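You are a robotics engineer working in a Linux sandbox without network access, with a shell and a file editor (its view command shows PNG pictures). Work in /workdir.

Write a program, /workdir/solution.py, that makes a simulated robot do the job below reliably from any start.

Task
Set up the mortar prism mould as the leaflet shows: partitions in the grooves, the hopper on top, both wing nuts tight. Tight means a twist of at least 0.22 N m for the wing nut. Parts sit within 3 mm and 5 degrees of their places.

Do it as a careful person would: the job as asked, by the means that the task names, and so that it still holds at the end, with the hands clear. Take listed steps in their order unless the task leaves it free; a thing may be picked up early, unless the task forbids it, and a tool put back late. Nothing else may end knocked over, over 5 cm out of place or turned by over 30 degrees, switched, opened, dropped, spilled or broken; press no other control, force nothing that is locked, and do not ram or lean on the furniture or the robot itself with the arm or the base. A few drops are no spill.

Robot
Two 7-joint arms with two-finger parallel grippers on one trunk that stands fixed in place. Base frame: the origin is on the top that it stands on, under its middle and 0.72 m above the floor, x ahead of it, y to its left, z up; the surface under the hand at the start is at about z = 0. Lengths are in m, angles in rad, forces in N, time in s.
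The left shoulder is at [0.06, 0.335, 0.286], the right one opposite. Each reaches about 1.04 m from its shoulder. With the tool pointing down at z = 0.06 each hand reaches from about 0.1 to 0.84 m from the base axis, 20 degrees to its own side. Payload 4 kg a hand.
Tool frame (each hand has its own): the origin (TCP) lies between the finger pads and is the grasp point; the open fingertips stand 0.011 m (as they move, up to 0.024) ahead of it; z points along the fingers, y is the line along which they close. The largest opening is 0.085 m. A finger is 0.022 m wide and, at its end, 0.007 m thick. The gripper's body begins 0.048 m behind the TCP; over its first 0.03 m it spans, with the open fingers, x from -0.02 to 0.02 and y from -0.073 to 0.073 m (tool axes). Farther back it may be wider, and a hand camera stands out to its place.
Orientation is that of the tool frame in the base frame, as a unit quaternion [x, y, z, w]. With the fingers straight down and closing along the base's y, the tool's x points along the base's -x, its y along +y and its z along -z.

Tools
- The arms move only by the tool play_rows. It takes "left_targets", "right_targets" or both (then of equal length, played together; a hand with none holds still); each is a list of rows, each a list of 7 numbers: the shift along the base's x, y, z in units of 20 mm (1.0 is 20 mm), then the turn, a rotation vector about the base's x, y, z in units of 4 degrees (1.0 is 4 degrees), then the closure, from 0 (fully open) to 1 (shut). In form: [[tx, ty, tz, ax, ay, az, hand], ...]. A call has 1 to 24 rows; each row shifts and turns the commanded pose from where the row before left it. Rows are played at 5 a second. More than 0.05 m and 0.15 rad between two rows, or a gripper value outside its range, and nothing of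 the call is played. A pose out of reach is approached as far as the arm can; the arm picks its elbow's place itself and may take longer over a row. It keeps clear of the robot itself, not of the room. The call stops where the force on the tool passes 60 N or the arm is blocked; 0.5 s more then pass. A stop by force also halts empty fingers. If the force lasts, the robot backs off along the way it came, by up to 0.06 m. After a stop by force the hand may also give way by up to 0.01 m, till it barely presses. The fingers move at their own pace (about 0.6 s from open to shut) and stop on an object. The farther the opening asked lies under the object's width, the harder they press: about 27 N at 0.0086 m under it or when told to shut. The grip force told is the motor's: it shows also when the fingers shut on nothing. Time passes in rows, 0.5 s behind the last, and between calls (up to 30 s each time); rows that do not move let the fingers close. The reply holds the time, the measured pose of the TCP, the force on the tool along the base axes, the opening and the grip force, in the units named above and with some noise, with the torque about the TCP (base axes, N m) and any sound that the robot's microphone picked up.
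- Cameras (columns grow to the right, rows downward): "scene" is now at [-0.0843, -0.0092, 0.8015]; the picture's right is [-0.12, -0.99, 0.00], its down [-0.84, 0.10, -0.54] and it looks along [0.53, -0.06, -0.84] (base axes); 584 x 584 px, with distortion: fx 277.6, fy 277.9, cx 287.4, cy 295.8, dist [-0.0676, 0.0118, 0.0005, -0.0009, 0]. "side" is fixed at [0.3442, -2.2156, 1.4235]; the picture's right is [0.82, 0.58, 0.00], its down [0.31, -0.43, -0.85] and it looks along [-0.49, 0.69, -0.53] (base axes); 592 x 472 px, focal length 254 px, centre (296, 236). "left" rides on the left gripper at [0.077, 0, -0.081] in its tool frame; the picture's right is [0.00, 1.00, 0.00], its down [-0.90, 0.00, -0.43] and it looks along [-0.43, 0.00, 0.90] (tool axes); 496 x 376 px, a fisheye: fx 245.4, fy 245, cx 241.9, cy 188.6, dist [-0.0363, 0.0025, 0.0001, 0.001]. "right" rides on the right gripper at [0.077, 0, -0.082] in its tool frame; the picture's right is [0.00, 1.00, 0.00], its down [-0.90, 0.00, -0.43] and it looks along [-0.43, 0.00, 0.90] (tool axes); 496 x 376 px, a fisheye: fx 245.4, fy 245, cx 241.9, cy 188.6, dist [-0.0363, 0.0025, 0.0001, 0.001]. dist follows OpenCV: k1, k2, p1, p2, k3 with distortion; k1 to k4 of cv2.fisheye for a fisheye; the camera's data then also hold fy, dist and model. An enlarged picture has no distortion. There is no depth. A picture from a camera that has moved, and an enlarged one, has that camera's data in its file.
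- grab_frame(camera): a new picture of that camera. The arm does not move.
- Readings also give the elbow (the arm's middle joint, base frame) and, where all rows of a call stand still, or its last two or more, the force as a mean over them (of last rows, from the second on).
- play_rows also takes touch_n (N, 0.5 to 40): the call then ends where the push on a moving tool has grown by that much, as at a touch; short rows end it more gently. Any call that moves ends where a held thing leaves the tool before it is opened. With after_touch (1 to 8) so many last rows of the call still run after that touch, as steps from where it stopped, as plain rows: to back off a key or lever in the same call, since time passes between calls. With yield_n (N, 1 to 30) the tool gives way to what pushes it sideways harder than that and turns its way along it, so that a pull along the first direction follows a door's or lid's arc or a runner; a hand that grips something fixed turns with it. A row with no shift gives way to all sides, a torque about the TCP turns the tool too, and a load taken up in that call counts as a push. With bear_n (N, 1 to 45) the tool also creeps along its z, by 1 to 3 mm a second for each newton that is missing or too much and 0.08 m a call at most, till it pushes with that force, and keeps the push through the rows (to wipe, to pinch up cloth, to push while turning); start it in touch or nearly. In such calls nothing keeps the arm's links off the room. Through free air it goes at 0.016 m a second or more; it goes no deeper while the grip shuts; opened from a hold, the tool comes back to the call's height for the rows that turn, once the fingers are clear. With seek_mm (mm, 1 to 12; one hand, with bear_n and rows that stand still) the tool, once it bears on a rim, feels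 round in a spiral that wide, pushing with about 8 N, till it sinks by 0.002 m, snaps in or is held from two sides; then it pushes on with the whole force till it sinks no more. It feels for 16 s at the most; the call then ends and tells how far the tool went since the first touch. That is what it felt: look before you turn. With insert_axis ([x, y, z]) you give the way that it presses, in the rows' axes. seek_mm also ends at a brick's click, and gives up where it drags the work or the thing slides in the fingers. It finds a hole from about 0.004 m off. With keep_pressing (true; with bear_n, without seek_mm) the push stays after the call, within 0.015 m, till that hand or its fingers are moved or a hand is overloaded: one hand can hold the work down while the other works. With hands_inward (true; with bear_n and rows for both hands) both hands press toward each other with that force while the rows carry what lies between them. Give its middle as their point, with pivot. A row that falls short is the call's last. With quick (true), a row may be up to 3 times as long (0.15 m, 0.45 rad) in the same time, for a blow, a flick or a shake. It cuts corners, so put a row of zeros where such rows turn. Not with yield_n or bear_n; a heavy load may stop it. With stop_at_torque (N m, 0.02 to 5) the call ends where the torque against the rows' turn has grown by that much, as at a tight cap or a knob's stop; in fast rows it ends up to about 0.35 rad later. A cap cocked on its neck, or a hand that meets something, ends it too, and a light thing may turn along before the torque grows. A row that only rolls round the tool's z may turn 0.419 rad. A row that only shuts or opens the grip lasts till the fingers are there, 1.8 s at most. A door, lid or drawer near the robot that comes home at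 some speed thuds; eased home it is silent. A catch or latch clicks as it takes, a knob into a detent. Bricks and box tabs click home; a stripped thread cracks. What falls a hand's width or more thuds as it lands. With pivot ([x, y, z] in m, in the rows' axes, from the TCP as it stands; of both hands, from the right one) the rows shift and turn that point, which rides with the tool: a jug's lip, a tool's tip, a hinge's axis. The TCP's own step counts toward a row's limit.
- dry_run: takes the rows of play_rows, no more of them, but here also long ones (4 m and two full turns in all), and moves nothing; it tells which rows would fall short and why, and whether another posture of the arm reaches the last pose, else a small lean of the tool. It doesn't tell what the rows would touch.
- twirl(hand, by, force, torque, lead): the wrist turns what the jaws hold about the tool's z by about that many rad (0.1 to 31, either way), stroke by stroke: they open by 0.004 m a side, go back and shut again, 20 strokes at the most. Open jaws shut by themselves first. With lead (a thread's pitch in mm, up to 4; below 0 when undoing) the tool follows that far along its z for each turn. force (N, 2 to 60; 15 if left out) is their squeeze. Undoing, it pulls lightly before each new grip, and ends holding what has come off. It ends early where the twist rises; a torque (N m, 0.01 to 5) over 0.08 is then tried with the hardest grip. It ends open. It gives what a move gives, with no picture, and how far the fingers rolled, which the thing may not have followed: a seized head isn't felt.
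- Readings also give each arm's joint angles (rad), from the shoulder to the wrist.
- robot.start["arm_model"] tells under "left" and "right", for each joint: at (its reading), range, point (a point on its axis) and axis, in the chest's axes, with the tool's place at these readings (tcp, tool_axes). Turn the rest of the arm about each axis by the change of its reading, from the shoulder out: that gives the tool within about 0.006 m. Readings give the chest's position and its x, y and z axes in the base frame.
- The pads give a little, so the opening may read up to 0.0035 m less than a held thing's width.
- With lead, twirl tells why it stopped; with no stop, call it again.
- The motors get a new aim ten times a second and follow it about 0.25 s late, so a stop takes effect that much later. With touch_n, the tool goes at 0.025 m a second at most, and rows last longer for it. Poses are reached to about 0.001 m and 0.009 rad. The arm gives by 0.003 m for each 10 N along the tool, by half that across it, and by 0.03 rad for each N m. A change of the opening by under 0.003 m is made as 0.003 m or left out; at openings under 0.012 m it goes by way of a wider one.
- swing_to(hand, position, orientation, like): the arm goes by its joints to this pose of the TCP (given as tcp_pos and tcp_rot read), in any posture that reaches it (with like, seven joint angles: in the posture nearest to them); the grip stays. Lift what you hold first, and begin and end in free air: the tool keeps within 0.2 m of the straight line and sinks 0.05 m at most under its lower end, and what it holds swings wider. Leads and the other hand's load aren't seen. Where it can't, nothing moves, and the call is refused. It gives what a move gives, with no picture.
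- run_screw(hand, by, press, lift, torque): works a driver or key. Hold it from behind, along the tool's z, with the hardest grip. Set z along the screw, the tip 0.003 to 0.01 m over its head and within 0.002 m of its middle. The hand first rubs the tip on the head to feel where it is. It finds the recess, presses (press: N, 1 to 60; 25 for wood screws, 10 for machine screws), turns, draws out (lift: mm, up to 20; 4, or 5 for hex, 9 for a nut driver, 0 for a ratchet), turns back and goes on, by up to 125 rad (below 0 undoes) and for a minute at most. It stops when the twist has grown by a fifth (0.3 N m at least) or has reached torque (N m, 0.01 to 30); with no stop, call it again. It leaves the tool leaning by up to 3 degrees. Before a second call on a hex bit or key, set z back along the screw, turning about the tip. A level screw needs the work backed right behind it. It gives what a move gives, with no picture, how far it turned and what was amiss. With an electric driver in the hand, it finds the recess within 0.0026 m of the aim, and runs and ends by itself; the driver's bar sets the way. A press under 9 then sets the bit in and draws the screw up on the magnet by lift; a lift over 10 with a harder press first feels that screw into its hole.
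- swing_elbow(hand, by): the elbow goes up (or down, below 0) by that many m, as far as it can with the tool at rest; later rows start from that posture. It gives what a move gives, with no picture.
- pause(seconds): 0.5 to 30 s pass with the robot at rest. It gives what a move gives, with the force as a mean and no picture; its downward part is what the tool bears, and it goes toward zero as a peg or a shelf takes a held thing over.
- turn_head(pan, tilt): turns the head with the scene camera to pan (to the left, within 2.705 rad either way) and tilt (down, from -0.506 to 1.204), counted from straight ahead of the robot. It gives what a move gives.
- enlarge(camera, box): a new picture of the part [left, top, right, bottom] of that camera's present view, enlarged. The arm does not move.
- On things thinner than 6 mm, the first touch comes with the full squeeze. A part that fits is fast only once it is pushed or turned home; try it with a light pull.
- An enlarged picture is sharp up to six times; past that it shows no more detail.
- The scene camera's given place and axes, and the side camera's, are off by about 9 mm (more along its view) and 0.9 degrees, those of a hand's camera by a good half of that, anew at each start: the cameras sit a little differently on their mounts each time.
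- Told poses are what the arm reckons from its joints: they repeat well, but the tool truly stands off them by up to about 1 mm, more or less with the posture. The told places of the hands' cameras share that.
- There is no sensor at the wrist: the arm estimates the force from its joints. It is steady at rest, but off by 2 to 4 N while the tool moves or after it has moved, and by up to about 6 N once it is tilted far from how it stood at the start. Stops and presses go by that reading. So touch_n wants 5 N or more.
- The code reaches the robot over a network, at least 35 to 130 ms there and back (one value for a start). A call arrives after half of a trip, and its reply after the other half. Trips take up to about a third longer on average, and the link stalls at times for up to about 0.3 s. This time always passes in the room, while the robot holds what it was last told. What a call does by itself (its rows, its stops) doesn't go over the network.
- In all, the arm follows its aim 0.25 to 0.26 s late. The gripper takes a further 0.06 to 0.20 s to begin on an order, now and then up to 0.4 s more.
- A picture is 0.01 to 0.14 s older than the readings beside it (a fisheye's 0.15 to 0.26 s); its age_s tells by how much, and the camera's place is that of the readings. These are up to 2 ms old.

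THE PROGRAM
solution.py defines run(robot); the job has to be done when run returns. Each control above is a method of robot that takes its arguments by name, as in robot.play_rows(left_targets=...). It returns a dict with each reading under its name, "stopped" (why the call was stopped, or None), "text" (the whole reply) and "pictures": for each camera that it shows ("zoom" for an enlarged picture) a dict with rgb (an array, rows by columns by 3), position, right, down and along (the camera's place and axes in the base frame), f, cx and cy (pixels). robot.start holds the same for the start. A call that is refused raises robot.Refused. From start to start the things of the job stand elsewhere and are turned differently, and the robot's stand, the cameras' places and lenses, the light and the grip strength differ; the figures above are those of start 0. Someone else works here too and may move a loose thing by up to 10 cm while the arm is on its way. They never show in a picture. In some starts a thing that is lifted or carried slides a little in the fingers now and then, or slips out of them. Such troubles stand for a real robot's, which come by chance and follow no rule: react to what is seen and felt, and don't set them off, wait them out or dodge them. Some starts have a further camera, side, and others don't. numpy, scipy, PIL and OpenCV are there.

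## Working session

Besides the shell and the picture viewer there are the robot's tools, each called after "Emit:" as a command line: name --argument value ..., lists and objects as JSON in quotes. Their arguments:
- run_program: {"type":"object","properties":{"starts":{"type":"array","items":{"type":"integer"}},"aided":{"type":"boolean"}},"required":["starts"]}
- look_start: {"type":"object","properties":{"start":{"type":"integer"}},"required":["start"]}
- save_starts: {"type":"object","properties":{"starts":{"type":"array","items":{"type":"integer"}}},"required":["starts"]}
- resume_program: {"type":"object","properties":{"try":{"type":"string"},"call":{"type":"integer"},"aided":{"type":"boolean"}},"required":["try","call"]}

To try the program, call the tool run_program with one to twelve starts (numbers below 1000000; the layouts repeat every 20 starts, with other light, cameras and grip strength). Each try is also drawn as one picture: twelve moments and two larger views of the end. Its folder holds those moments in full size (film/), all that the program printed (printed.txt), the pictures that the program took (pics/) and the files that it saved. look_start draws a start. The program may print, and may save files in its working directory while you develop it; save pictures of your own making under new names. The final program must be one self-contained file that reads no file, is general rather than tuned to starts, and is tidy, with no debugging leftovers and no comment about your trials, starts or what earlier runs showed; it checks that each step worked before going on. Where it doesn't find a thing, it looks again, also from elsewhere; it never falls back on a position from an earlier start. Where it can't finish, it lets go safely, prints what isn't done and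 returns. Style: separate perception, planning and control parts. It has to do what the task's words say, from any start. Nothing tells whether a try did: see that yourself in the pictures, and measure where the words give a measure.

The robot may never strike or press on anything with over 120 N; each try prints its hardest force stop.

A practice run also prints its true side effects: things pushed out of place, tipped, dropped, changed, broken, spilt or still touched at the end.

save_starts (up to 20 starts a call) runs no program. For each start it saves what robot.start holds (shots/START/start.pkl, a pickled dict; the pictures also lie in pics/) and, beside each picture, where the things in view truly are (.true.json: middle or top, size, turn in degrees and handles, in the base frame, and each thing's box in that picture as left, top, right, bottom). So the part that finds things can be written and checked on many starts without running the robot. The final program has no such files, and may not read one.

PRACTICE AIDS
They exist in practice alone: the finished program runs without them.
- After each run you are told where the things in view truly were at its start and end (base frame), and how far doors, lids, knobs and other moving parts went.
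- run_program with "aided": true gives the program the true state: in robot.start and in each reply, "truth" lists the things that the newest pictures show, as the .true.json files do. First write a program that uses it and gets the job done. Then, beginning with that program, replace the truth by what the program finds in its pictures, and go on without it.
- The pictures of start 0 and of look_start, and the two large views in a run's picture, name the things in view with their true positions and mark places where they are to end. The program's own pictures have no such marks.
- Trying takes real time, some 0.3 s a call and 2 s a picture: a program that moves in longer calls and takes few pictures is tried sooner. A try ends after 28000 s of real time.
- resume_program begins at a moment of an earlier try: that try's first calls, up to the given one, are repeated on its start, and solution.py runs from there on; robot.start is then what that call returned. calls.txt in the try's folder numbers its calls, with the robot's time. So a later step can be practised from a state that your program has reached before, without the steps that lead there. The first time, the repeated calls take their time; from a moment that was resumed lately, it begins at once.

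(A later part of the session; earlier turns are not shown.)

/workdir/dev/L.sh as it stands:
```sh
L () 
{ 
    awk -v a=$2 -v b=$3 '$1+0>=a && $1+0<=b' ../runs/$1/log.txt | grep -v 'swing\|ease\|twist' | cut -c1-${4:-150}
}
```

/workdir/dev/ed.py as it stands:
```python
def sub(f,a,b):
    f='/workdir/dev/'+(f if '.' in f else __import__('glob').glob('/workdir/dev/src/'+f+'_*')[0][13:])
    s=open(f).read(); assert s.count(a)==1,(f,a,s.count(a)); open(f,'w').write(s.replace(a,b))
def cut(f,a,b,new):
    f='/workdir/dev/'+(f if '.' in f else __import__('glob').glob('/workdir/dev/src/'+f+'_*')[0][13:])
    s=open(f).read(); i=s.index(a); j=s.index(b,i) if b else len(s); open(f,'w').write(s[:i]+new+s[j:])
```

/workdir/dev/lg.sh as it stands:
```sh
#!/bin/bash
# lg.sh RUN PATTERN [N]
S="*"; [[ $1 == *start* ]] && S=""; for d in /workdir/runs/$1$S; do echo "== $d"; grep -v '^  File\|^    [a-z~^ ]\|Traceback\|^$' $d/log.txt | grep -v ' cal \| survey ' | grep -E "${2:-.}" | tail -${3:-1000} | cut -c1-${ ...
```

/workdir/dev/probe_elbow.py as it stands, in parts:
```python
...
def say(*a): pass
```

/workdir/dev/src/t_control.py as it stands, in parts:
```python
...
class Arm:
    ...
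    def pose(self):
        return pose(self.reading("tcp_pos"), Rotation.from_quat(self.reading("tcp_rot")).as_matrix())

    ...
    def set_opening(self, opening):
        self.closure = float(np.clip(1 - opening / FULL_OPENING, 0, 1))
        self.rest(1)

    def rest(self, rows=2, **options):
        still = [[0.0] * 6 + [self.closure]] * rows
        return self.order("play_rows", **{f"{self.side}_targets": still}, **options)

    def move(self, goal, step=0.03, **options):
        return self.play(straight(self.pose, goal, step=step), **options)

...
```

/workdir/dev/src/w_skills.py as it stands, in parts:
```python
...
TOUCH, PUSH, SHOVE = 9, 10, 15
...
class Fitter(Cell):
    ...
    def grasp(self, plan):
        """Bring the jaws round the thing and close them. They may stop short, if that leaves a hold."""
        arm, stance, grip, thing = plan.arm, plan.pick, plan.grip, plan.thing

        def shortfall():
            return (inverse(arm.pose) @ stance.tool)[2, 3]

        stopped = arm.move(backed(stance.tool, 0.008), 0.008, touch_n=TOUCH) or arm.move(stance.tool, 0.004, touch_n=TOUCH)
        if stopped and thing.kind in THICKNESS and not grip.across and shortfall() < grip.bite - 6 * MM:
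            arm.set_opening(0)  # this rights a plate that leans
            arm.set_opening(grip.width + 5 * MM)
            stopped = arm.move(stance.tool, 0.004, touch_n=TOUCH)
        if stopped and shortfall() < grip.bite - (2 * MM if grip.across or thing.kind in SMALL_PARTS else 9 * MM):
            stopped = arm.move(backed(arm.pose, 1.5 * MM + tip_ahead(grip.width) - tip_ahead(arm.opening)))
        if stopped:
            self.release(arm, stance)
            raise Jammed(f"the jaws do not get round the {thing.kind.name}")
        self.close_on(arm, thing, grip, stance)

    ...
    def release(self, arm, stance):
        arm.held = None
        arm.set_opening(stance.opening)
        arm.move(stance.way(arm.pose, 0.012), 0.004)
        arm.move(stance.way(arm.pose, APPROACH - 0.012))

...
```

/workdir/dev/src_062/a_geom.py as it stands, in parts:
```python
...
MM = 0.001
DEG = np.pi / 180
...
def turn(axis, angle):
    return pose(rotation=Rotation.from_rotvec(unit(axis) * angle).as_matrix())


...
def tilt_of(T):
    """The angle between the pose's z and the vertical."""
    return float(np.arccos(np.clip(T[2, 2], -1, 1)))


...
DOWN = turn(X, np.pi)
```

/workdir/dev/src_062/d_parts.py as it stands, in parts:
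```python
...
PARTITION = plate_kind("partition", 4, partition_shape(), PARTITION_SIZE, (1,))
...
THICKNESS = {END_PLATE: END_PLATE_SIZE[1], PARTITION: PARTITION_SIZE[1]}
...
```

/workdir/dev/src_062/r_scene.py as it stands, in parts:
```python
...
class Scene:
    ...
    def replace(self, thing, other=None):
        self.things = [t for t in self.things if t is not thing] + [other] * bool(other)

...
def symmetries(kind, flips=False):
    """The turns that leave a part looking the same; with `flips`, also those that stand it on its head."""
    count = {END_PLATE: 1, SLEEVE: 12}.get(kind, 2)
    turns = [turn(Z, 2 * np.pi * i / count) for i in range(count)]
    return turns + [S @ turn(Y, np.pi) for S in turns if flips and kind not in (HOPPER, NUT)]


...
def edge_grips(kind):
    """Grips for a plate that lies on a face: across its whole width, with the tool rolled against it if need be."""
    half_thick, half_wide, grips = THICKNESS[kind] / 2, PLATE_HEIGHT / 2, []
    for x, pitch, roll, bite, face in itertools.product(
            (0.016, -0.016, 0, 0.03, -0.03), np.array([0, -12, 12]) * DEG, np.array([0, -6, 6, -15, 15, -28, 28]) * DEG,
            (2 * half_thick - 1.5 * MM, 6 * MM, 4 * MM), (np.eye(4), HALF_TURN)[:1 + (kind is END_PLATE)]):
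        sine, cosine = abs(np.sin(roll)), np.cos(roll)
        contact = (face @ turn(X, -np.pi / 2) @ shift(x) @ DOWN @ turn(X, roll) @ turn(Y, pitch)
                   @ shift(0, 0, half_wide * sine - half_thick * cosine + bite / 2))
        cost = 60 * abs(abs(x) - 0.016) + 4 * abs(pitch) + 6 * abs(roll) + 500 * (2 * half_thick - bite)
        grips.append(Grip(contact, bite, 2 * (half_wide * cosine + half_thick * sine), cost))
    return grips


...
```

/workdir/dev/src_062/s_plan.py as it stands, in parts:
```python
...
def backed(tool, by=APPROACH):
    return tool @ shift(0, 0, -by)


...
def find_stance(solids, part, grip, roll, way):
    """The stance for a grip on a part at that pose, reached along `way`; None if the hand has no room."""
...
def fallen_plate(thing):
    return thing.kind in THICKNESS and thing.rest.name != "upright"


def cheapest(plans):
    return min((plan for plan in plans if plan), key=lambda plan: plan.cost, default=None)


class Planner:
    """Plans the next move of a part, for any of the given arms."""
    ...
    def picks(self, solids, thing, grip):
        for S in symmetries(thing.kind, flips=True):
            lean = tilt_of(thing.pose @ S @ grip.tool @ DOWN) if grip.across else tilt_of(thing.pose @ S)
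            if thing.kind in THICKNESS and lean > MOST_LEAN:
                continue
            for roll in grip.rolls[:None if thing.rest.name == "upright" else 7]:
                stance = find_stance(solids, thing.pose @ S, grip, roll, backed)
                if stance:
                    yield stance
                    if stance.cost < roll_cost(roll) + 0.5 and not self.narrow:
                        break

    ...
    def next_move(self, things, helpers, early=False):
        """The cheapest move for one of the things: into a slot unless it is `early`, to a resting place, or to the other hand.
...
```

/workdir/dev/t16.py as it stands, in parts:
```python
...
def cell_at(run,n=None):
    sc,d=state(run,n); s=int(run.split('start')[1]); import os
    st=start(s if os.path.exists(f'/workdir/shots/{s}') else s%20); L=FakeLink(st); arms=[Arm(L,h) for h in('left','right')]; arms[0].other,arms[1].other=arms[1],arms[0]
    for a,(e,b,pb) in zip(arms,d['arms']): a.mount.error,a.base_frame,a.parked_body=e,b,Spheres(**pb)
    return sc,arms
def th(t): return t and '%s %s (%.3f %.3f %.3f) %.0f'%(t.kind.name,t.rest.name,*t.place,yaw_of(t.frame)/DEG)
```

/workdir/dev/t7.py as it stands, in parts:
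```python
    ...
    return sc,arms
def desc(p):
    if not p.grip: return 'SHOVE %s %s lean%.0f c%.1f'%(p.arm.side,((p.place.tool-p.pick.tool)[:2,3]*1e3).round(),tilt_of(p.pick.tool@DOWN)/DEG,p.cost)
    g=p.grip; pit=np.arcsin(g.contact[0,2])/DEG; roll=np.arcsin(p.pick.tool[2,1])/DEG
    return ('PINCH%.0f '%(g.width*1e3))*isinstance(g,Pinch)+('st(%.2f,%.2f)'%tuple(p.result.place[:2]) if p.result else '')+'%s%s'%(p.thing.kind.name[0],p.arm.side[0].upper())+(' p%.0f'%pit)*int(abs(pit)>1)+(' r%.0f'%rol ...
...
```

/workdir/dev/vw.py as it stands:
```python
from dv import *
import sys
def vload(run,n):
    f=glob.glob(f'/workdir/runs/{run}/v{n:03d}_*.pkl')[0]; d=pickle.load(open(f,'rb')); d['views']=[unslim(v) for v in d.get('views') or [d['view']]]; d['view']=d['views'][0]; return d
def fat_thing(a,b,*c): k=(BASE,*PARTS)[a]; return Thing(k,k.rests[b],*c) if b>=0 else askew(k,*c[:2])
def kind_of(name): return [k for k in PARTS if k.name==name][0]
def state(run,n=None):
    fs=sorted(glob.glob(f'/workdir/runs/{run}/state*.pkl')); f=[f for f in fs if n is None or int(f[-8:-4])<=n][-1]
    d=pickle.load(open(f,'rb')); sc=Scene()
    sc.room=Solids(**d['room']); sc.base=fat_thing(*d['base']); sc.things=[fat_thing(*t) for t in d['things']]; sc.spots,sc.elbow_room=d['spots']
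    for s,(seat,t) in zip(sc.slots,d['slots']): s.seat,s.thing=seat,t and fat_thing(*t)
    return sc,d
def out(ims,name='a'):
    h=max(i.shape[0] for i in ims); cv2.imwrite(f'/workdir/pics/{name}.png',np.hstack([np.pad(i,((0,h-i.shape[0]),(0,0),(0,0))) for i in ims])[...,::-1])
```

```bash
cd /workdir/dev; cat src/i_askew.py; sed -n 1,110p src/g_find.py
```

```text
# ======================================================================
# Perception: parts that have fallen and lie askew
# ======================================================================

SURE, CERTAIN, FALL_REACH = 0.7, 0.83, 0.22


class ColourField:
    """For one view, how far points show outside the patches of a colour (below 0: inside)."""

    def __init__(self, view, colour):
        mask = getattr(view.colours, colour)
        outside, inside = (ndimage.distance_transform_edt(~(m & view.clear)) for m in (mask, ~mask))
        self.view, self.layers = view, np.dstack([outside - inside, view.clear]).astype(np.float32)

    def at(self, poses, points):
        """For each pose and each point that it carries: that distance in m, and whether the point shows."""
        placed = points @ poses[:, :3, :3].transpose(0, 2, 1) + poses[:, None, :3, 3]
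        pixels, shows = np.moveaxis(sample(self.layers, self.view.project(placed)), 2, 0)
        return pixels * np.linalg.norm(poses[:, None, :3, 3] - self.view.eye, axis=2) / self.view.f[0], shows


def plate_match(fields, kind, poses, blur):
    """How well a plate at each pose explains the patches of steel: 1 at best.

    Only the faces that mirror the ceiling look like steel; the others take the colour of what they stand on.
    """
    half, normals = np.abs(kind.shape.points).max(axis=0), np.array([Y, Z, -Y, -Z])
    corners = normals + np.roll(normals, -1, axis=0)
    points = half * np.concatenate([corners[:, None] + np.linspace(-0.9, 0.9, 6)[:, None] * X,
                                    normals[:, None] + np.array([-1, 1, -0.8, -0.3, 0.3, 0.8])[:, None] * X], axis=1)
    faces = normals @ poses[:, :3, :3].transpose(0, 2, 1)
    gain, total = 0, 0
    for field in fields:
        sight = unit(field.view.eye - poses[:, None, :3, 3])
        facing = (faces * sight).sum(axis=2)
        bright = (facing > 0.1) & (2 * facing * faces[..., 2] - sight[..., 2] > 0.1)
        off, shows = (a.reshape(len(poses), 4, -1) for a in field.at(poses, points.reshape(-1, 3)))
        weights = np.repeat(np.dstack([bright ^ np.roll(bright, -1, axis=1), 3 * bright, bright]), (6, 2, 4), axis=2) * shows
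        off[..., 8:] = np.maximum(off[..., 8:], 0)
        gain += (weights * (np.exp(-0.5 * (off / blur) ** 2) - 0.5 * (off > 2 * blur))).sum(axis=(1, 2))
        total += weights.sum(axis=(1, 2))
    return gain / np.maximum(total, 8 * len(fields))


def hopper_match(fields, kind, poses, blur):
    """The share of a hopper at each pose that shows within the patches of its colour."""
    votes = [field.at(poses, kind.spheres.centres[::6]) for field in fields]
    gain = sum(shows * np.exp(-0.5 * (np.maximum(off, 0) / blur) ** 2) for off, shows in votes)
    return gain.mean(axis=1) / np.maximum(sum(shows for _, shows in votes).mean(axis=1), 0.4 * len(fields))


def climb(match, start, spread):
    """The pose near `start` that matches best, and its match. `spread` is for the shifts in the base's axes and the turns in its own."""
    random, middle, spread = np.random.default_rng(0), np.zeros(6), np.diag(spread)
    for blur in np.geomspace(6 * MM, 1.5 * MM, 8):
        steps = middle + random.standard_normal((160, 6)) @ spread
        poses = np.tile(start, (len(steps), 1, 1))
        poses[:, :3, 3] += steps[:, :3]
        poses[:, :3, :3] = start[:3, :3] @ Rotation.from_rotvec(steps[:, 3:]).as_matrix()
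        scores = match(poses, blur)
        best = steps[np.argsort(-scores)[:20]]
        middle = best.mean(axis=0)
        spread = np.linalg.cholesky(np.cov(best.T) + 0.15 * spread.T @ spread).T
    return scores.max(), poses[scores.argmax()]


def askew(kind, part, score=0.0):
    """The thing for a part at any pose."""
    frame = flat_pose(*part[:3, 3], yaw_of(part))
    rest = Rest("askew", kind.shape, inverse(frame) @ part, part[2, 3], 2 * np.pi, (4 * MM, 0.12, 0.04))
    return Thing(kind, rest, frame, score)


def fit_askew(views, kind, starts, spread, others):
    """The part that shows near one of the starts, in whatever way it lies."""
    fields = [ColourField(view, kind.colour or "steel") for view in views]

    def match(poses, blur):
        placed = kind.spheres.centres[::9] @ poses[:, :3, :3].transpose(0, 2, 1) + poses[:, None, :3, 3]
        sunk = np.minimum(near.gaps(placed.reshape(-1, 3)).min(axis=0).reshape(len(poses), -1), 0).mean(axis=1)
        return (hopper_match if kind is HOPPER else plate_match)(fields, kind, poses, blur) + sunk / (2 * MM)

    near = BENCH + others.only(others.gaps(starts[0][None, :3, 3])[:, 0] < 0.15)
    peaks = sorted((climb(match, start, spread) for start in starts), key=lambda peak: -peak[0])
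    fits = [askew(kind, part @ S).fitted(views, 0.005, others) for score, part in peaks[:4] if score > peaks[0][0] - 0.15
            for S in (np.eye(4), turn(Z, np.pi))[:1 + (kind is END_PLATE)]]
    fits = [askew(kind, fit.pose, (fit.score + match(fit.pose[None], 2 * MM)[0]) / 2) for fit in fits]
    return max(fits, key=lambda fit: fit.score)


def unexplained(views, points, solids):
    """The share of the lines of sight through the points that meet none of the solids on their way to the bench."""
    eyes = [view.eye for view in views]
    return np.mean([~solids.hide(eye + (points - eye) * eye[2] / (eye[2] - points[:, 2:]), eye) for eye in eyes])


def find_fallen_plates(views, base, fixed, sure, mishaps):
    """Plates in any attitude, other than the sure ones, near the places of the mishaps."""
    found, spine = [], np.linspace(-0.07, 0.07, 8)[:, None] * X
    for height in (0.012, 0.03, 0.05, 0.08):
        others = fixed + union(plate.solids for plate in sure + [plate for plate in found if plate.score > SURE])
        pale = above_base(others, base).grown(5 * MM)
        for frame in ColourSlice(views, "steel", height, base, others).bars(0.166, 0.028, 0.3):
            near = nearest_views(views, frame[:3, 3], 6)
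            if (np.linalg.norm((mishaps - frame[:3, 3])[:, :2], axis=1).min() < FALL_REACH
                    and unexplained(near, apply(frame, spine), pale) > 0.2):
                starts = [lifted(frame, -0.006) @ turn(X, roll) for roll in np.arange(8) * np.pi / 8]
                found += [fit_askew(near, kind, starts, [0.012, 0.012, 0.012, 0.15, 0.12, 0.1], others) for kind in THICKNESS]
    return found


def overlap(thing, solids):
    """The share of a thing that lies within the solids."""
    return (solids.gaps(apply(thing.pose, thing.kind.spheres.centres)).min(axis=0) < 0).mean()


def above_base(solids, base):
    return solids.only(solids.gaps(base.place[None] + BASE_TOP / 2 * Z)[:, 0] > 0)


def find_plates(views, base, fixed, count, mishaps, unmoved):
    """The plates that stand or lie level. Too few are made up from those known to be unmoved, then from those that lie askew."""
    level = find_level_plates(views, base, fixed)
    taken = above_base(fixed, base) + union(plate.solids.grown(2 * MM) for plate in level if plate.score > SURE)
    missed = [Thing(plate.kind, plate.rest, plate.frame, SURE, plate.ground) for plate in unmoved if overlap(plate, taken) < 0.2]
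    level += missed[:max(count - sum(plate.score > SURE for plate in level), 0)]
    sure = [plate for plate in level if plate.score >= SURE]
    fallen = find_fallen_plates(views, base, fixed, sure, np.array(mishaps)) if mishaps and len(sure) < count else []
    plates = []
    for plate in sorted(level + fallen, key=lambda plate: -plate.score - 0.05 * (plate in level)):
        others = above_base(fixed, base) + union(other.solids for other in plates)
        middles = apply(plate.pose, plate.kind.spheres.centres)
        if overlap(plate, others) < 0.2 and (plate in level or borne(plate, others) and unexplained(
                nearest_views(views, plate.place, 6), middles, others.grown(3 * MM)) > 0.15):
            plates.append(plate)
    return [askew(plate.kind, plate.pose, plate.score) if propped(plate) else plate for plate in plates]


def propped(plate):
    """Whether a plate that was fitted as lying flat rests on something other than the ground."""
    return plate.rest.name == "flat" and (plate.place[2] > plate.ground + plate.rest.height + 3 * MM or tilt_of(plate.frame) > 0.08)


def find_fallen_hopper(views, others):
    """The hopper in any attitude and at any height, or None."""
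    sightings = [(poses[0], view.eye) for view in views for poses in find_by_colour(view, HOPPER)]
    sightings = sorted(sightings, key=lambda sighting: -sighting[0].score)[:3]
    starts = [moved(thing.frame, (eye - thing.place) * height / eye[2]) for thing, eye in sightings for height in (0.01, 0.05, 0.09)]
    if starts:
        return fit_askew(nearest_views(views, starts[0][:3, 3], 6), HOPPER, starts, [0.02, 0.02, 0.02, 0.25, 0.2, 0.15], others)
    return None


def on_ledge(views, thing, base, solids):
    """Whether something bears a small part at the height of its underside: one of the solids, or low clutter on the bench."""
    foot = np.array([*thing.place[:2], thing.ground])
    if thing.ground > BASE_TOP:
        return solids.gaps(foot[None]).min() < 5 * MM
    ring = [turn(Z, angle)[:3, 0] * 0.03 + foot for angle in np.arange(24) * np.pi / 12]
    return not ground_at(base, foot) and colour_share(views, "bench", np.array([ring])).mean() < 0.3


def borne(thing, others):
    """Whether something can bear the thing: the bench, low clutter or one of the other solids."""
    return thing.points[:, 2].min() < 0.02 or others.gaps(thing.points).min() < 4 * MM


# ======================================================================
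# Perception: finding the parts and the room
# ======================================================================


class Thing:
    """A part as it was seen. `frame` is the level frame of its rest, `ground` the height that it lies on."""

    def __init__(self, kind, rest, frame, score=0.0, ground=0.0):
        self.kind, self.rest, self.frame, self.score, self.ground = kind, rest, frame, score, ground

    @property
    def pose(self):
        return self.frame @ self.rest.lay

    @property
    def place(self):
        return self.frame[:3, 3]

    @property
    def solids(self):
        return self.rest.shape.solids.at(self.frame)

    @property
    def points(self):
        return apply(self.frame, self.rest.shape.points)

    def fitted(self, views, reach, others=None, mount=None):
        """The thing with its pose fitted to the views; its score is the share of edges seen."""
        rest, size = self.rest, np.abs(self.rest.shape.points).max()
        prior = flat_pose(*self.place[:2], self.ground + rest.height, yaw_of(self.frame))
        sigma = [2 * reach, 2 * reach, *rest.play, 2 * reach / size if rest.period else 1e-4]
        fit = fit_shape(views, rest.shape, self.frame, sigma, reach, others, mount, prior)
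        sunk = self.ground - apply(fit.pose, rest.shape.points)[:, 2].min()
        if sunk > MM:
            sigma[2] = 0.2 * MM
            fit = fit_shape(views, rest.shape, lifted(fit.pose, sunk), sigma, min(reach, 0.004), others)
        return Thing(self.kind, rest, fit.pose, fit.support * min(fit.count / 30, 1), self.ground)


def match_blob(view, kind, blob, ground=0.0):
    """The poses of a part whose silhouettes suit a mask, the best first; the score is the overlap."""
    rows, columns = np.nonzero(blob)
    centre = np.array([columns.mean(), rows.mean()])
    zoom = 30 / (np.hypot(columns - centre[0], rows - centre[1]).max() + 1)
    size, middle = (96, 96), np.array([48.0, 48.0])
    smooth = cv2.GaussianBlur(blob.astype(np.float32), (0, 0), 0.4 / min(zoom, 1))
    seen = cv2.warpAffine(smooth, np.c_[zoom * np.eye(2), middle - zoom * centre], size) > 0.5

    def trial(rest, corners, spot, yaw):
        pieces = (view.project(apply(flat_pose(*spot, yaw), corners)) - centre) * zoom + middle
        moments = cv2.moments(silhouette(pieces, size))
        off = middle - np.array([moments["m10"], moments["m01"]]) / max(moments["m00"], 1)
        drawn = silhouette(pieces + off, size) > 0
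        return (drawn & seen).sum() / max((drawn | seen).sum(), 1), yaw, off

    matches = []
    for rest in kind.rests:
        corners = rest.shape.solids.corners()
        height = ground + rest.height
        spot = view.locate(centre, height + corners[..., 2].mean())
        spot[2] = height
        coarse = [trial(rest, corners, spot, yaw) for yaw in np.arange(0, rest.period + 1e-6, 15 * DEG)[:24]]
        coarse.sort(key=lambda t: -t[0])
        rivals = [t for t in coarse if abs(wrap(t[1] - coarse[0][1], rest.period or 1)) > 0.6]
        for _, rough, off in coarse[:1] + rivals[:1]:
            near = view.locate(view.project(spot) + off / zoom, height)
            steps = np.linspace(-8, 8, 7) * DEG if rest.period else [0]
            overlap, yaw, off = max((trial(rest, corners, near, rough + s) for s in steps), key=lambda t: t[0])
            near = view.locate(view.project(near) + off / zoom, height)
            matches.append(Thing(kind, rest, flat_pose(*near, yaw), overlap, ground))
    return sorted(matches, key=lambda thing: -thing.score)


def ground_at(base, points):
    """The height of what lies under the points: the base plate or the bench."""
    return BASE_TOP * (np.abs(apply(inverse(base.frame), points)[..., :2]) < BASE_HALF).all(axis=-1)


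def find_by_colour(view, kind, ground=0.0, base=None):
    """For each patch of the part's colour and about its size, the poses that suit it."""
    rest = kind.rests[0]
    mask = (getattr(view.colours, kind.colour) & view.clear).astype(np.uint8)
    pixel = view.eye[2] / view.f[0]
    grain = disc(int(np.clip(2 * MM / pixel, 1, 8)))
    mask = cv2.morphologyEx(mask, cv2.MORPH_CLOSE, grain)
    if kind is not HOPPER:
        mask = ndimage.binary_fill_holes(mask).astype(np.uint8)
    if kind is SLEEVE:
        mask = cv2.morphologyEx(mask, cv2.MORPH_OPEN, grain, iterations=2)
    count, labels, stats, centres = cv2.connectedComponentsWithStats(mask)
    found = []
    for i in np.flatnonzero(stats[1:, cv2.CC_STAT_AREA] >= 12) + 1:
        spot = view.locate(centres[i], rest.height + (ground or 0))
        pixels = view.project(apply(pose(spot), rest.shape.solids.corners()))
        expected = cv2.contourArea(cv2.convexHull(np.clip(pixels, -4000, 4000).reshape(-1, 2).astype(np.float32)))
        if 0.2 < stats[i, cv2.CC_STAT_AREA] / max(expected, 1) < 1.8 and within_reach(spot):
            found.append(match_blob(view, kind, labels == i, ground_at(base, spot) if ground is None else ground))
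    return found


def within_reach(point):
    return point[0] > 0.03 and np.hypot(point[0] - 0.06, abs(point[1]) - 0.335) < 0.75


class BenchMap:
    """The bench from above: where any view shows its bare top, and where something pale stands."""
```

```bash
cd /workdir/dev; export OMP_NUM_THREADS=1; python3 - <<'E'
from ed import *
sub('s','''def cheapest(plans):''','''def levelled(plate):
    """The pose of a plate that lies on a face, without a lean too slight for pictures to tell."""
    up = plate.pose[2, 1:3]
    return plate.pose @ turn(X, np.arctan(up[1] / up[0])) if abs(up[1]) < 0.1 * abs(up[0]) else plate.pose


def cheapest(plans):''')
sub('s','''        for S in symmetries(thing.kind, flips=True):
            lean = tilt_of(thing.pose @ S @ grip.tool @ DOWN) if grip.across else tilt_of(thing.pose @ S)
''','''        part = levelled(thing) if fallen_plate(thing) else thing.pose
        for S in symmetries(thing.kind, flips=True):
            lean = tilt_of(part @ S @ grip.tool @ DOWN) if grip.across else tilt_of(part @ S)
''')
sub('s','stance = find_stance(solids, thing.pose @ S, grip, roll, backed)','stance = find_stance(solids, part @ S, grip, roll, backed)')
sub('r','np.array([0, -6, 6, -15, 15, -28, 28]) * DEG,','np.array([0, -3, 3, -6, 6, -15, 15, -28, 28]) * DEG,')
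sub('w','''        stopped = arm.move(backed(stance.tool, 0.008), 0.008, touch_n=TOUCH) or arm.move(stance.tool, 0.004, touch_n=TOUCH)
''','''        stopped = arm.move(backed(stance.tool, 0.008), 0.008, touch_n=TOUCH) or arm.move(stance.tool, 0.004, touch_n=TOUCH)
        if thing.rest.name == "flat" and not stopped:  # the fingertips feel for what the plate lies on
            stopped = arm.move(backed(stance.tool, -8 * MM), 0.003, touch_n=TOUCH) or arm.move(stance.tool)
            say('   felt for it',round(shortfall()*1e3,1),arm.force,arm.pose[2,3])
''')
sub('w','''        arm.set_opening(0)
        excess = arm.opening - grip.width
        if not -5 * MM < excess < 3 * MM:
            self.release(arm, stance)
            raise (Jammed if excess > 0 else Lost)(f"the jaws do not close on the {thing.kind.name} as planned")
''','''        """Shut the jaws on a thing; on a plate's edges in two steps, lest a finger that misses let the other push it far."""
        for opening in (grip.width - 0.01, 0) if grip.across and thing.kind in THICKNESS else (0,):
            arm.set_opening(opening)
            excess = arm.opening - grip.width
            if opening: say('   edges',round(excess*1e3,1),arm.force,arm.pose[2,3])
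            if not -5 * MM < excess < 3 * MM:
                self.release(arm, stance)
                raise (Jammed if excess > 0 else Lost)(f"the jaws do not close on the {thing.kind.name} as planned")
''')
s=open('t7.py').read().replace("def desc(p):\n","def desc(p):\n    if not p: return 'NONE'\n"); open('t7.py','w').write(s)
E
grep -n "import\|exec" dv.py vw.py | head; python3 - <<'E'
from t16 import *
for n in (230,250,262,340,350,600):
    sc,arms=cell_at('062_start158',n)
    for t in [t for t in sc.things if t.rest.name!='upright' and t.kind is PARTITION]:
        p=Planner(sc,arms).next_move([t],arms); print(n,th(t),desc(p),p and p.grip and (p.grip.bite,p.pick.opening))
E
for s in 140 150; do ./lg.sh 062_start$s . 4000 170 | grep -B16 -A3 "does not sit right" | grep -v 'swing\|ease'; done
```

```text
dv.py:1:import glob,pickle,json,time
dv.py:2:exec(''.join(open(f).read() for f in sorted(glob.glob('/workdir/dev/src/[a-y]_*.py'))))
dv.py:3:from util import start,truth,save,grid
vw.py:1:from dv import *
vw.py:2:import sys
230 partition flat (0.337 0.567 0.006) -0 pL x c7.4 (np.float64(0.0085), np.float64(0.056))
250 partition flat (0.337 0.567 0.006) -0 pL x c7.4 (np.float64(0.0085), np.float64(0.056))
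262 partition flat (0.337 0.567 0.006) -0 pL x c7.4 (np.float64(0.0085), np.float64(0.056))
340 partition flat (0.339 0.586 0.006) -0 SHOVE left [ -0. -48.] lean20 c15.8 None
350 partition flat (0.339 0.586 0.006) -0 SHOVE left [ -0. -48.] lean20 c15.8 None
600 partition askew (0.340 0.604 0.005) -2 NONE None
 320 p54 953s  see partition upright (0.3375 0.1853 0.0242) 0 s0.80 was [0.1 0.2 1.1 0.1 0.  0.4]
 320 p54 953s PLAN left slot pitch0 roll-0 bite20 open26 c1.7
 325 p54 963s   grasp w=0.0100 32.9
 333 p56 974s   held [ 1.  -0.4  0.5 -0.5  0.  -0.1] 0.93 183
 337 p58 976s   held [-0.5 -0.5 -0.  -0.9 -0.  -0.1] 0.92 246
 337 p58 976s   mould [ 1.5 -0.   0.4 -0.1 -0.  -0.1] 
 338 p58 982s    nosed [-1.6 -0.4 -1.2 -0.1 -3.8  0. ] [-1.5 -4.  -3.1] [0.0, -0.06, -0.04]
 339 p58 987s    felt [-0.5 -0.1 -7.9  0.   0.2 -0.2] [-1.2 -3.7 -2. ] [0.07, -0.06, 0.08]
 340 p59 987s      truth [([0.36, -0.092, 0.064], -91.0, 2)] [ 0.3592 -0.0927  0.0644]
 342 p59 990s   lowered [ 0.9  0.2 18.7 -0.1  0.2 -0.3] [-2.5 -4.8 -4.4]
 345 p61 991s   held [ 0.7 -0.1  2.7 -0.4 -1.7 -0.1] 0.93 236
 345 p61 991s    stuck [ 1.7  0.2 21.4 -0.4 -1.5 -0.5]
 346 p61 993s    pushed [ 2.   0.2 17.9 -0.4 -1.6 -0.6] [-0.3 -4.2 -1.4]
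 351 p62 998s   mould [ 1.6 -1.9  0.9  0.  -0.  -0. ] 
 351 p62 998s   misfit partition [-0.5359 -0.2631 17.1986] 1.8
 351 p62 998s   seated? partition 0.97 230
 351 p62 998s SETBACK Lost('the partition does not sit right')
 387 p70 1056s    elbow off [-0.0416  0.0023  0.051 ] [ 0.94  1.15  2.16  1.94 -0.94  1.9  -1.91] [ 1.03  1.01  2.04  1.94 -0.88  1.73 -2.03]
 256 p56 399s PLAN left slot pitch-25 roll-26 bite20 open34 c6.4
 261 p56 412s   grasp w=0.0100 39.9
 264 p56 417s    narrow or way out True
 270 p58 423s   held [-1.5 -0.7 -1.7 -0.8 -0.1  0.9] 0.66 232
 274 p60 425s   held [ 0.1 -0.  -0.3 -0.4 -0.   0.1] 0.65 234
 274 p60 425s   mould [ 1.7 -0.1  0.4  0.1  0.  -0.3] 
 275 p60 430s    nosed [-1.3 -1.  -1.4 -0.  -3.7 -0. ] [-3.3 -4.  -4.4] [-0.09, -0.27, -0.1]
 276 p60 435s    felt [-0.3  0.7 -8.2 -0.1  0.4 -0.1] [-2.1 -3.5 -3.8] [0.0, -0.11, -0.1]
 277 p61 435s      truth [([0.412, -0.092, 0.064], -92.0, 1)] [ 0.4109 -0.0917  0.0642]
 279 p61 438s   lowered [ 1.2  0.8 15.6  0.1  0.3 -0.2] [-1.3 -4.  -3.7]
 282 p63 439s   held [-0.5  0.9 -0.5 -0.   0.2 -1.2] 0.75 186
 282 p63 439s    stuck [ 0.7  1.7 15.1  0.2  0.5 -1.4]
 283 p63 441s    pushed [ 1.   2.2  4.9  0.2  0.4 -1.7] [-2.  -5.  -5.7]
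 288 p64 446s   mould [ 1.1 -0.8  0.4  0.2  0.1  0.1] 
 288 p64 446s   misfit partition [ 2.3841 -2.0325  5.1013] 2.1
 288 p64 446s   seated? partition 0.98 150
 288 p64 446s SETBACK Lost('the partition does not sit right')
 328 p73 506s    elbow off [-0.0259  0.0228  0.0515] [ 1.38  1.14  2.01  1.75 -1.04  1.88 -2.33] [ 1.44  1.    1.87  1.75 -0.95  1.71 -2.43]
 347 p80 532s   mould [ 1.2  0.3  0.5 -0.2 -0.2  0.2] 
 347 p80 532s   misfit partition [ 2.7201 -2.0241  3.5479] 2.2
```

```bash
cd /workdir/dev; for s in 140 151 154; do ./lg.sh 062_start$s 'PLAN|SETB|TRUE| see |grasp w|slid|lowered end|left the' 4000 150 | grep -v "PLAN.*slot pitch.* c[0-3]\." | awk '/SETB/{print p2; print p1; print; n=3; next} n>0{print; n--; p1=p2=""; next} {p2=p1; p1=$0}' | grep .; echo; done
```

```text
 320 p54 953s  see partition upright (0.3375 0.1853 0.0242) 0 s0.80 was [0.1 0.2 1.1 0.1 0.  0.4]
 325 p54 963s   grasp w=0.0100 32.9
 351 p62 998s SETBACK Lost('the partition does not sit right')
 409 p78 1086s   TRUE partition plate [0.36, -0.094, 0.047] -91.0 2 ('upright', array([-1., -7., -4.]))
 409 p78 1086s   TRUE grooved end plate [0.334, -0.18, 0.032] -90.0 2 ('upright', array([-2.,  0.,  0.]))
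 409 p78 1086s   TRUE grooved end plate [0.334, -0.003, 0.033] 90.0 6 ('upright', array([-0., -3., -2.]))

 203 p31 834s   grasp w=0.0139 21.9
 205 p31 837s   ! play_rows stopped in row 2 (left hand): the held thing left the tool; the commanded pose is now the measured one
 205 p31 837s SETBACK Lost('the end plate slipped out of the jaws')
 259 p47 906s   TRUE grooved end plate [0.247, 0.43, 0.044] -90.0 13 ('askew', array([-0., -0.,  0.]))
 267 p49 937s  see end plate askew (0.2465 0.4295 0.0439) -3 s0.95 was [-0.2 -0.2 -0.1 14.6 -0.  -3.2]
 267 p49 937s PLAN left -> end plate upright (0.3323 0.1075 0.0320) -3 s1.00 pitch-12 roll-0 bite20 open30 c7.4
 320 p53 1098s  see partition askew (-0.0263 0.4579 0.0209) 3 s0.64 was [-70.1  31.5 -10.1   4.2   0.1   2.6]
 320 p53 1098s    slid -70.1 [207.2  -0.  -49.6   0.8  -1.8   1.8]
 324 p53 1105s SETBACK Lost('the jaws do not close on the end plate as planned')
 385 p69 1193s   TRUE grooved end plate [0.246, 0.437, 0.017] -179.0 91 ('upright', array([  86., -417.,   15.]))
 385 p69 1193s SETBACK Lost('no part for this step can be found and taken')
 439 p85 1294s   TRUE grooved end plate [0.246, 0.437, 0.017] -179.0 91 ('askew', array([ 1., -2.,  2.]))
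 448 p87 1315s  see end plate flat (0.2452 0.4362 0.0174) -167 s0.89 was [ 1.2 -1.1 -2.   1.1  6.3 -0.6]
 448 p87 1315s PLAN left edges pitch12 roll7 bite12 open57 c8.7
 642 p121 1600s PLAN left slot pitch0 roll-34 bite14 open23 c12.1
 647 p121 1613s   grasp w=0.0124 21.4
 671 p130 1642s SETBACK Setback('the partition does not go in')
 686 p134 1661s  see partition upright (0.4733 -0.1240 0.0210) -89 s0.77 was [ 1.  -1.8  1.5 -1.1 -0.   0. ]
 691 p134 1671s   grasp w=0.0100 21.8
 719 p141 1728s  see hopper upright (0.2577 -0.1725 0.0001) 166 s0.98 was [ 0.1 -0.5  2.5 -0.   0.5 -0. ]

 230 p48 327s  see partition upright (0.1715 0.3498 0.0213) -99 s0.83 was [ 0.1  0.1  0.2 -0.2  0.  -0.1]
 230 p48 327s PLAN right slot pitch0 roll-9 bite20 open29 c4.6
 238 p48 337s SETBACK Lost('the jaws do not close on the partition as planned')
 286 p64 396s   TRUE partition plate [0.17, 0.35, 0.02] 81.0 0 ('upright', array([272., 147.,  -1.]))
 294 p66 420s  see partition upright (0.4418 0.4966 0.0199) -167 s0.86 was [ 0.1  0.7  1.1  1.5 -0.1  0.1]
 294 p66 420s PLAN left slot pitch0 roll-17 bite20 open32 c4.0
 299 p66 428s   grasp w=0.0099 22.6
 322 p72 459s SETBACK Lost('no part for this step can be found and taken')
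 397 p90 600s  see partition upright (0.1704 0.3500 0.0197) -99 s0.89 was [-0.3 -3.7 -0.5  3.2  0.  -0.1]
 397 p90 600s PLAN NONE
 406 p92 624s  see partition askew (0.1722 0.3501 0.0207) 81 s0.74 was [ 21.5  18.3  -1.7   1.   13.4 172.6]
```

```bash
cd /workdir/dev; source L.sh; L 062_start151 75 325 170 | grep -v "pull" | cut -c1-170; L 062_start151 75 325 170 | grep pull | awk 'NR%4==1' | cut -c1-90
```

```text
  78 p22 112s  see end plate upright (0.3375 0.2975 0.0249) 0 s0.93 was [ 1.3 -0.5  0.9  0.1 -0.  -0. ]
  78 p22 112s PLAN left slot pitch-35 roll-0 bite20 open30 c2.6
  83 p22 120s   grasp w=0.0139 21.1
  90 p23 128s   held [ 0.2 -0.4 -3.6  0.4  0.9  0. ] 0.94 239
  93 p24 129s   held [ 0.1  0.5 -0.3  0.1 -0.  -0.1] 0.88 241
  93 p24 129s   mould [-0.1  0.4 -0.2  0.   0.   0. ] 
  95 p24 132s   lowered [ 0.2  0.4  0.1 -0.  -0.1 -0.1] [-1.7  0.2 -4.9]
 100 p25 136s   mould [ 0.3  0.7 -0.   0.   0.  -0. ] 
 100 p25 136s   misfit end plate [-0.218  -0.0317 -0.4211] 0.2
 100 p25 136s   seated? end plate 0.99 267
 100 p25 136s ----
 111 p27 157s  see end plate upright (0.2414 0.4295 0.0259) 0 s0.96 was [-0.1 -0.   0.6 -0.3 -0.   0.2]
 111 p27 157s PLAN left -> end plate upright (0.3323 0.1075 0.0320) 0 s1.00 pitch-12 roll-0 bite20 open30 c6.4
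 116 p27 168s   grasp w=0.0139 21.3
 129 p27 188s   grasp w=0.0139 22.0
 188 p27 807s    lowered end [ 181.3  429.9   75.3 -170.8    0.2   54.9] [ 2.9  0.7 -7.1]
 193 p28 815s  see end plate askew (0.2147 0.4254 0.0464) 5 s0.78 was [-31.2  -4.5  15.4   6.4  -0.4   5.2]
 193 p28 815s    slid -31.2 [ 25.8   0.4 -17.7  -0.1  -0.3  -0. ]
 196 p29 820s  see end plate askew (0.1616 0.4378 0.0383) -4 s0.88 was [-53.1   7.6   7.3  10.9  -5.4  -3.3]
 196 p29 820s    slid -53.1 [ 44.3  -0.3 -30.1   0.    0.2  -0. ]
 199 p30 826s  see end plate askew (0.1702 0.4374 0.0502) 174 s0.63 was [  8.6   7.3  19.2  -1.4  -8.6 174.6]
 199 p30 826s    slid 8.6 [-7.7 -0.5  4.5  0.   0.2 -0. ]
 202 p31 830s  see partition upright (0.1744 0.4412 0.0244) -5 s0.62 was [ 4.1 11.  -6.6 -0.4  0.  -4.4]
 202 p31 830s    slid 4.1 [-4.1  0.1  3.1 -0.1 -0.3 -0.1]
 203 p31 834s   grasp w=0.0139 21.9
 205 p31 837s   ! play_rows stopped in row 2 (left hand): the held thing left the tool; the commanded pose is now the measured one
 205 p31 837s SETBACK Lost('the end plate slipped out of the jaws')
 259 p47 906s   mould [-0.2 -0.2 -0.2 -0.   0.  -0. ] 
 259 p47 906s   misfit end plate [ 0.7234  0.1548 -0.4323] 0.2
 259 p47 906s   seated? end plate 0.11 839
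 259 p47 906s survey end plate askew (0.2467 0.4297 0.0440) 0 s0.70; partition upright (0.3374 0.3851 0.0244) 0 s0.89; partition upright (0.3001 0.5649 0.0198) 1 s0.78; p
 259 p47 906s   TRUE grooved end plate [0.247, 0.43, 0.044] -90.0 13 ('askew', array([-0., -0.,  0.]))
 259 p47 906s ----
 267 p49 937s  see end plate askew (0.2465 0.4295 0.0439) -3 s0.95 was [-0.2 -0.2 -0.1 14.6 -0.  -3.2]
 267 p49 937s PLAN left -> end plate upright (0.3323 0.1075 0.0320) -3 s1.00 pitch-12 roll-0 bite20 open30 c7.4
 272 p49 947s   grasp w=0.0139 22.3
 282 p49 959s   grasp w=0.0139 21.8
 306 p49 1079s    lowered end [ 184.8  428.    59.2 -175.8   -0.7   37.7] [-3.2  0.4  0.8]
 311 p50 1085s  see end plate upright (0.1668 0.4564 0.0220) -6 s0.64 was [-81.3  28.5  -9.   -0.2   0.   -6.7]
 311 p50 1085s    slid -81.3 [ 79.8  -0.7 -17.7   0.2  -0.1   0.1]
 312 p50 1090s   ! play_rows the left upper arm leant on something, up to 51 N stopped in row 12 (left hand): the arm was blocked (upper arm on something outside); the co
 314 p51 1091s  see end plate upright (0.1237 0.4487 0.0243) -5 s0.60 was [-43.1  21.1  -6.7   0.2  -0.   -5.5]
 314 p51 1091s    slid -43.1 [ 61.6   3.1 -15.1  -0.4  -1.8   1. ]
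 315 p51 1094s   ! play_rows the left upper arm leant on something, up to 39 N stopped in row 1 (left hand): the arm was blocked (upper arm on something outside); the com
 316 p51 1095s   ! play_rows the left upper arm leant on something, up to 9 N
 317 p52 1095s  see partition upright (0.0437 0.4644 0.0272) 9 s0.59 was [-79.9  37.4  -3.8  -0.7  -0.    8.7]
 317 p52 1095s    slid -79.9 [138.7   2.1 -32.8   0.1  -1.8   1.4]
 318 p52 1097s   ! play_rows the left upper arm leant on something, up to 39 N stopped in row 1 (left hand): the arm was blocked (upper arm on something outside); the com
 319 p52 1098s   ! play_rows the left upper arm leant on something, up to 16 N
 320 p53 1098s  see partition askew (-0.0263 0.4579 0.0209) 3 s0.64 was [-70.1  31.5 -10.1   4.2   0.1   2.6]
 320 p53 1098s    slid -70.1 [207.2  -0.  -49.6   0.8  -1.8   1.8]
 321 p53 1102s   ! play_rows the left upper arm leant on something, up to 11 N
 324 p53 1105s SETBACK Lost('the jaws do not close on the end plate as planned')
 131 p27 209s    pull 2.6 [ 2.5 -1.4 -3.8] 12.8
 139 p27 294s    pull 9.0 [  3.2  -2.8 -10.6] 12.8
 147 p27 379s    pull 14.0 [  2.4   0.2 -10. ] 12.8
 155 p27 464s    pull 19.0 [ 1.3 -0.3 -9.9] 12.8
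 163 p27 550s    pull 23.7 [  1.5  -0.7 -10.1] 12.8
 171 p27 635s    pull 28.5 [ 1.4 -0.1 -9.8] 12.8
 179 p27 720s    pull 34.0 [ 3.1  1.  -9.8] 12.8
 187 p27 805s    pull 40.1 [ 2.7 -0.1 -8.5] 12.8
 290 p49 1044s    pull 9.5 [ 3.2  0.6 -8.7] 12.6
 295 p49 1068s    pull 18.0 [ 1.9 -0.5 -6.6] 12.6
 299 p49 1071s    pull 26.1 [-1.1 -0.9 -6.3] 12.6
 303 p49 1074s    pull 36.0 [-0.9 -0.6 -5.6] 12.6
```

```bash
cd /workdir/dev; cat vw.py; ls ../runs/062_start151/ | grep -E "v0(2[6-9]|3|5[0-3])"; ./lg.sh 062_start140 'slid|lowered end|pull' 200 130 | awk '!/pull/ || NR%6==0'; ./lg.sh 062_start144 'slid|lowered end|pull' 200 130 | awk '!/pull/ || NR%6==0'; ./lg.sh 061 'slid|lowered end|see .*' 2000 130 | grep -B1 -E 'slid|lowered end|==' | grep -v '^--' | grep -B1 -E "slid|lowered"
```

```text
from dv import *
import sys
def vload(run,n):
    f=glob.glob(f'/workdir/runs/{run}/v{n:03d}_*.pkl')[0]; d=pickle.load(open(f,'rb')); d['views']=[unslim(v) for v in d.get('views') or [d['view']]]; d['view']=d['views'][0]; return d
def fat_thing(a,b,*c): k=(BASE,*PARTS)[a]; return Thing(k,k.rests[b],*c) if b>=0 else askew(k,*c[:2])
def kind_of(name): return [k for k in PARTS if k.name==name][0]
def state(run,n=None):
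    fs=sorted(glob.glob(f'/workdir/runs/{run}/state*.pkl')); f=[f for f in fs if n is None or int(f[-8:-4])<=n][-1]
    d=pickle.load(open(f,'rb')); sc=Scene()
    sc.room=Solids(**d['room']); sc.base=fat_thing(*d['base']); sc.things=[fat_thing(*t) for t in d['things']]; sc.spots,sc.elbow_room=d['spots']
    for s,(seat,t) in zip(sc.slots,d['slots']): s.seat,s.thing=seat,t and fat_thing(*t)
    return sc,d
def out(ims,name='a'):
    h=max(i.shape[0] for i in ims); cv2.imwrite(f'/workdir/pics/{name}.png',np.hstack([np.pad(i,((0,h-i.shape[0]),(0,0),(0,0))) for i in ims])[...,::-1])
v027_see.pkl
v028_see.pkl
v029_see.pkl
v030_see.pkl
v031_see.pkl
v050_see.pkl
v051_see.pkl
v052_see.pkl
v053_see.pkl
== /workdir/runs/062_start140
 101 p21 222s    pull 4.1 [  0.5   0.4 -18.1] 18.5
 111 p21 349s    pull 9.0 [ -0.4   0.8 -18.1] 18.5
 119 p21 474s    pull 13.7 [ -5.5  -0.4 -17.3] 18.5
 129 p21 601s    pull 18.0 [ -2.8   0.5 -19.7] 18.5
 136 p21 686s    pull 33.0 [-0.6 -3.7 -8. ] 18.5
 139 p21 691s    lowered end [ 473.9  272.8   47.1    1.4 -179.2    0.5] [-1.2 -0.9 -0.1]
 144 p22 698s    slid 15.9 [-15.4  -0.1   1.4   0.1  -0.6  -0. ]
 147 p23 702s    slid 0.8 [-0.4  0.5 -0.5 -0.1 -0.3 -0.3]
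== /workdir/runs/062_start144
 192 p35 388s    pull 7.0 [ -1.5  -0.2 -14.7] 20.0
 199 p35 413s    pull 29.4 [ 0.2 -0.9 -7.5] 20.0
 203 p35 418s    lowered end [ 405.5  319.9   56.7 -179.   -15.6    1.6] [-0.1 -1.  -2.3]
 208 p36 424s    slid -2.7 [ 2.5 -0.7  0.4  0.3  0.   0.5]
 140 p22 668s  see end plate askew (0.3525 0.2711 0.0371) 0 s0.63 was [ 48.6   0.6   6.1  -2.5  27.2 176.9]
 140 p22 668s    slid 48.6 [-50.2  -0.1  -0.9  -0.5  -0.   -0.1]
 143 p23 672s  see end plate askew (0.3536 0.2710 0.0316) 1 s0.56 was [ -1.1   0.7   0.6  -3.6  20.4 178.6]
 143 p23 672s    slid -1.1 [-39.9   0.1  -1.2  -0.3   0.2   0.1]
 146 p24 677s  see end plate askew (0.3508 0.2707 0.0300) 1 s0.54 was [  2.8   1.   -1.   -0.2  23.4 178.4]
 146 p24 677s    slid 2.8 [-38.8   0.   -1.7  -0.3  -0.    0. ]
 149 p25 682s  see partition askew (0.3602 0.2681 0.0285) -179 s0.63 was [ -9.3   3.8  -2.5 -15.   -0.4  -0.3]
 149 p25 682s    slid -9.3 [-21.    0.   -0.6   0.   -0.    0.1]
--
 206 p34 449s  see partition askew (0.3342 0.3101 0.0298) 13 s0.93 was [-3.2 -2.4 -1.2 -0.9  2.5  1.5]
 206 p34 449s    slid -3.2 [ 3.2 -1.   0.3 -0.1 -0.   0. ]
--
 192 p32 659s  see end plate askew (0.2544 0.4215 0.0441) 5 s0.78 was [ 5.8 -7.3 13.1 -1.5 -2.8  5.1]
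 192 p32 659s    slid 5.8 [-4.9 -0.4  4.2 -0.2 -0.2 -0. ]
 195 p33 664s  see partition askew (0.2690 0.4226 0.0469) 3 s0.80 was [14.7 -6.2 15.9  0.4 -3.   3. ]
 195 p33 664s    slid 14.7 [-12.6   0.5   8.1   0.2   0.3   0.3]
 198 p34 668s  see end plate askew (0.2675 0.4242 0.0449) -176 s0.89 was [  -1.6   -4.6   13.9    3.8   24.1 -173.7]
 198 p34 668s    slid -1.6 [ 1.4 -0.5 -1.1  0.3 -0.3 -0.2]
```

```bash
cd /workdir/dev; export OMP_NUM_THREADS=1; python3 - <<'E'
from vw import *
ims=[]
for run,n in (('062_start151',27),('062_start151',28),('062_start151',50),('062_start140',22)):
    d=vload(run,n); v=d['views'][-1]; ims.append(cv2.resize(v.rgb,(450,450)))
out(ims)
E
```

```text
(no output)
```

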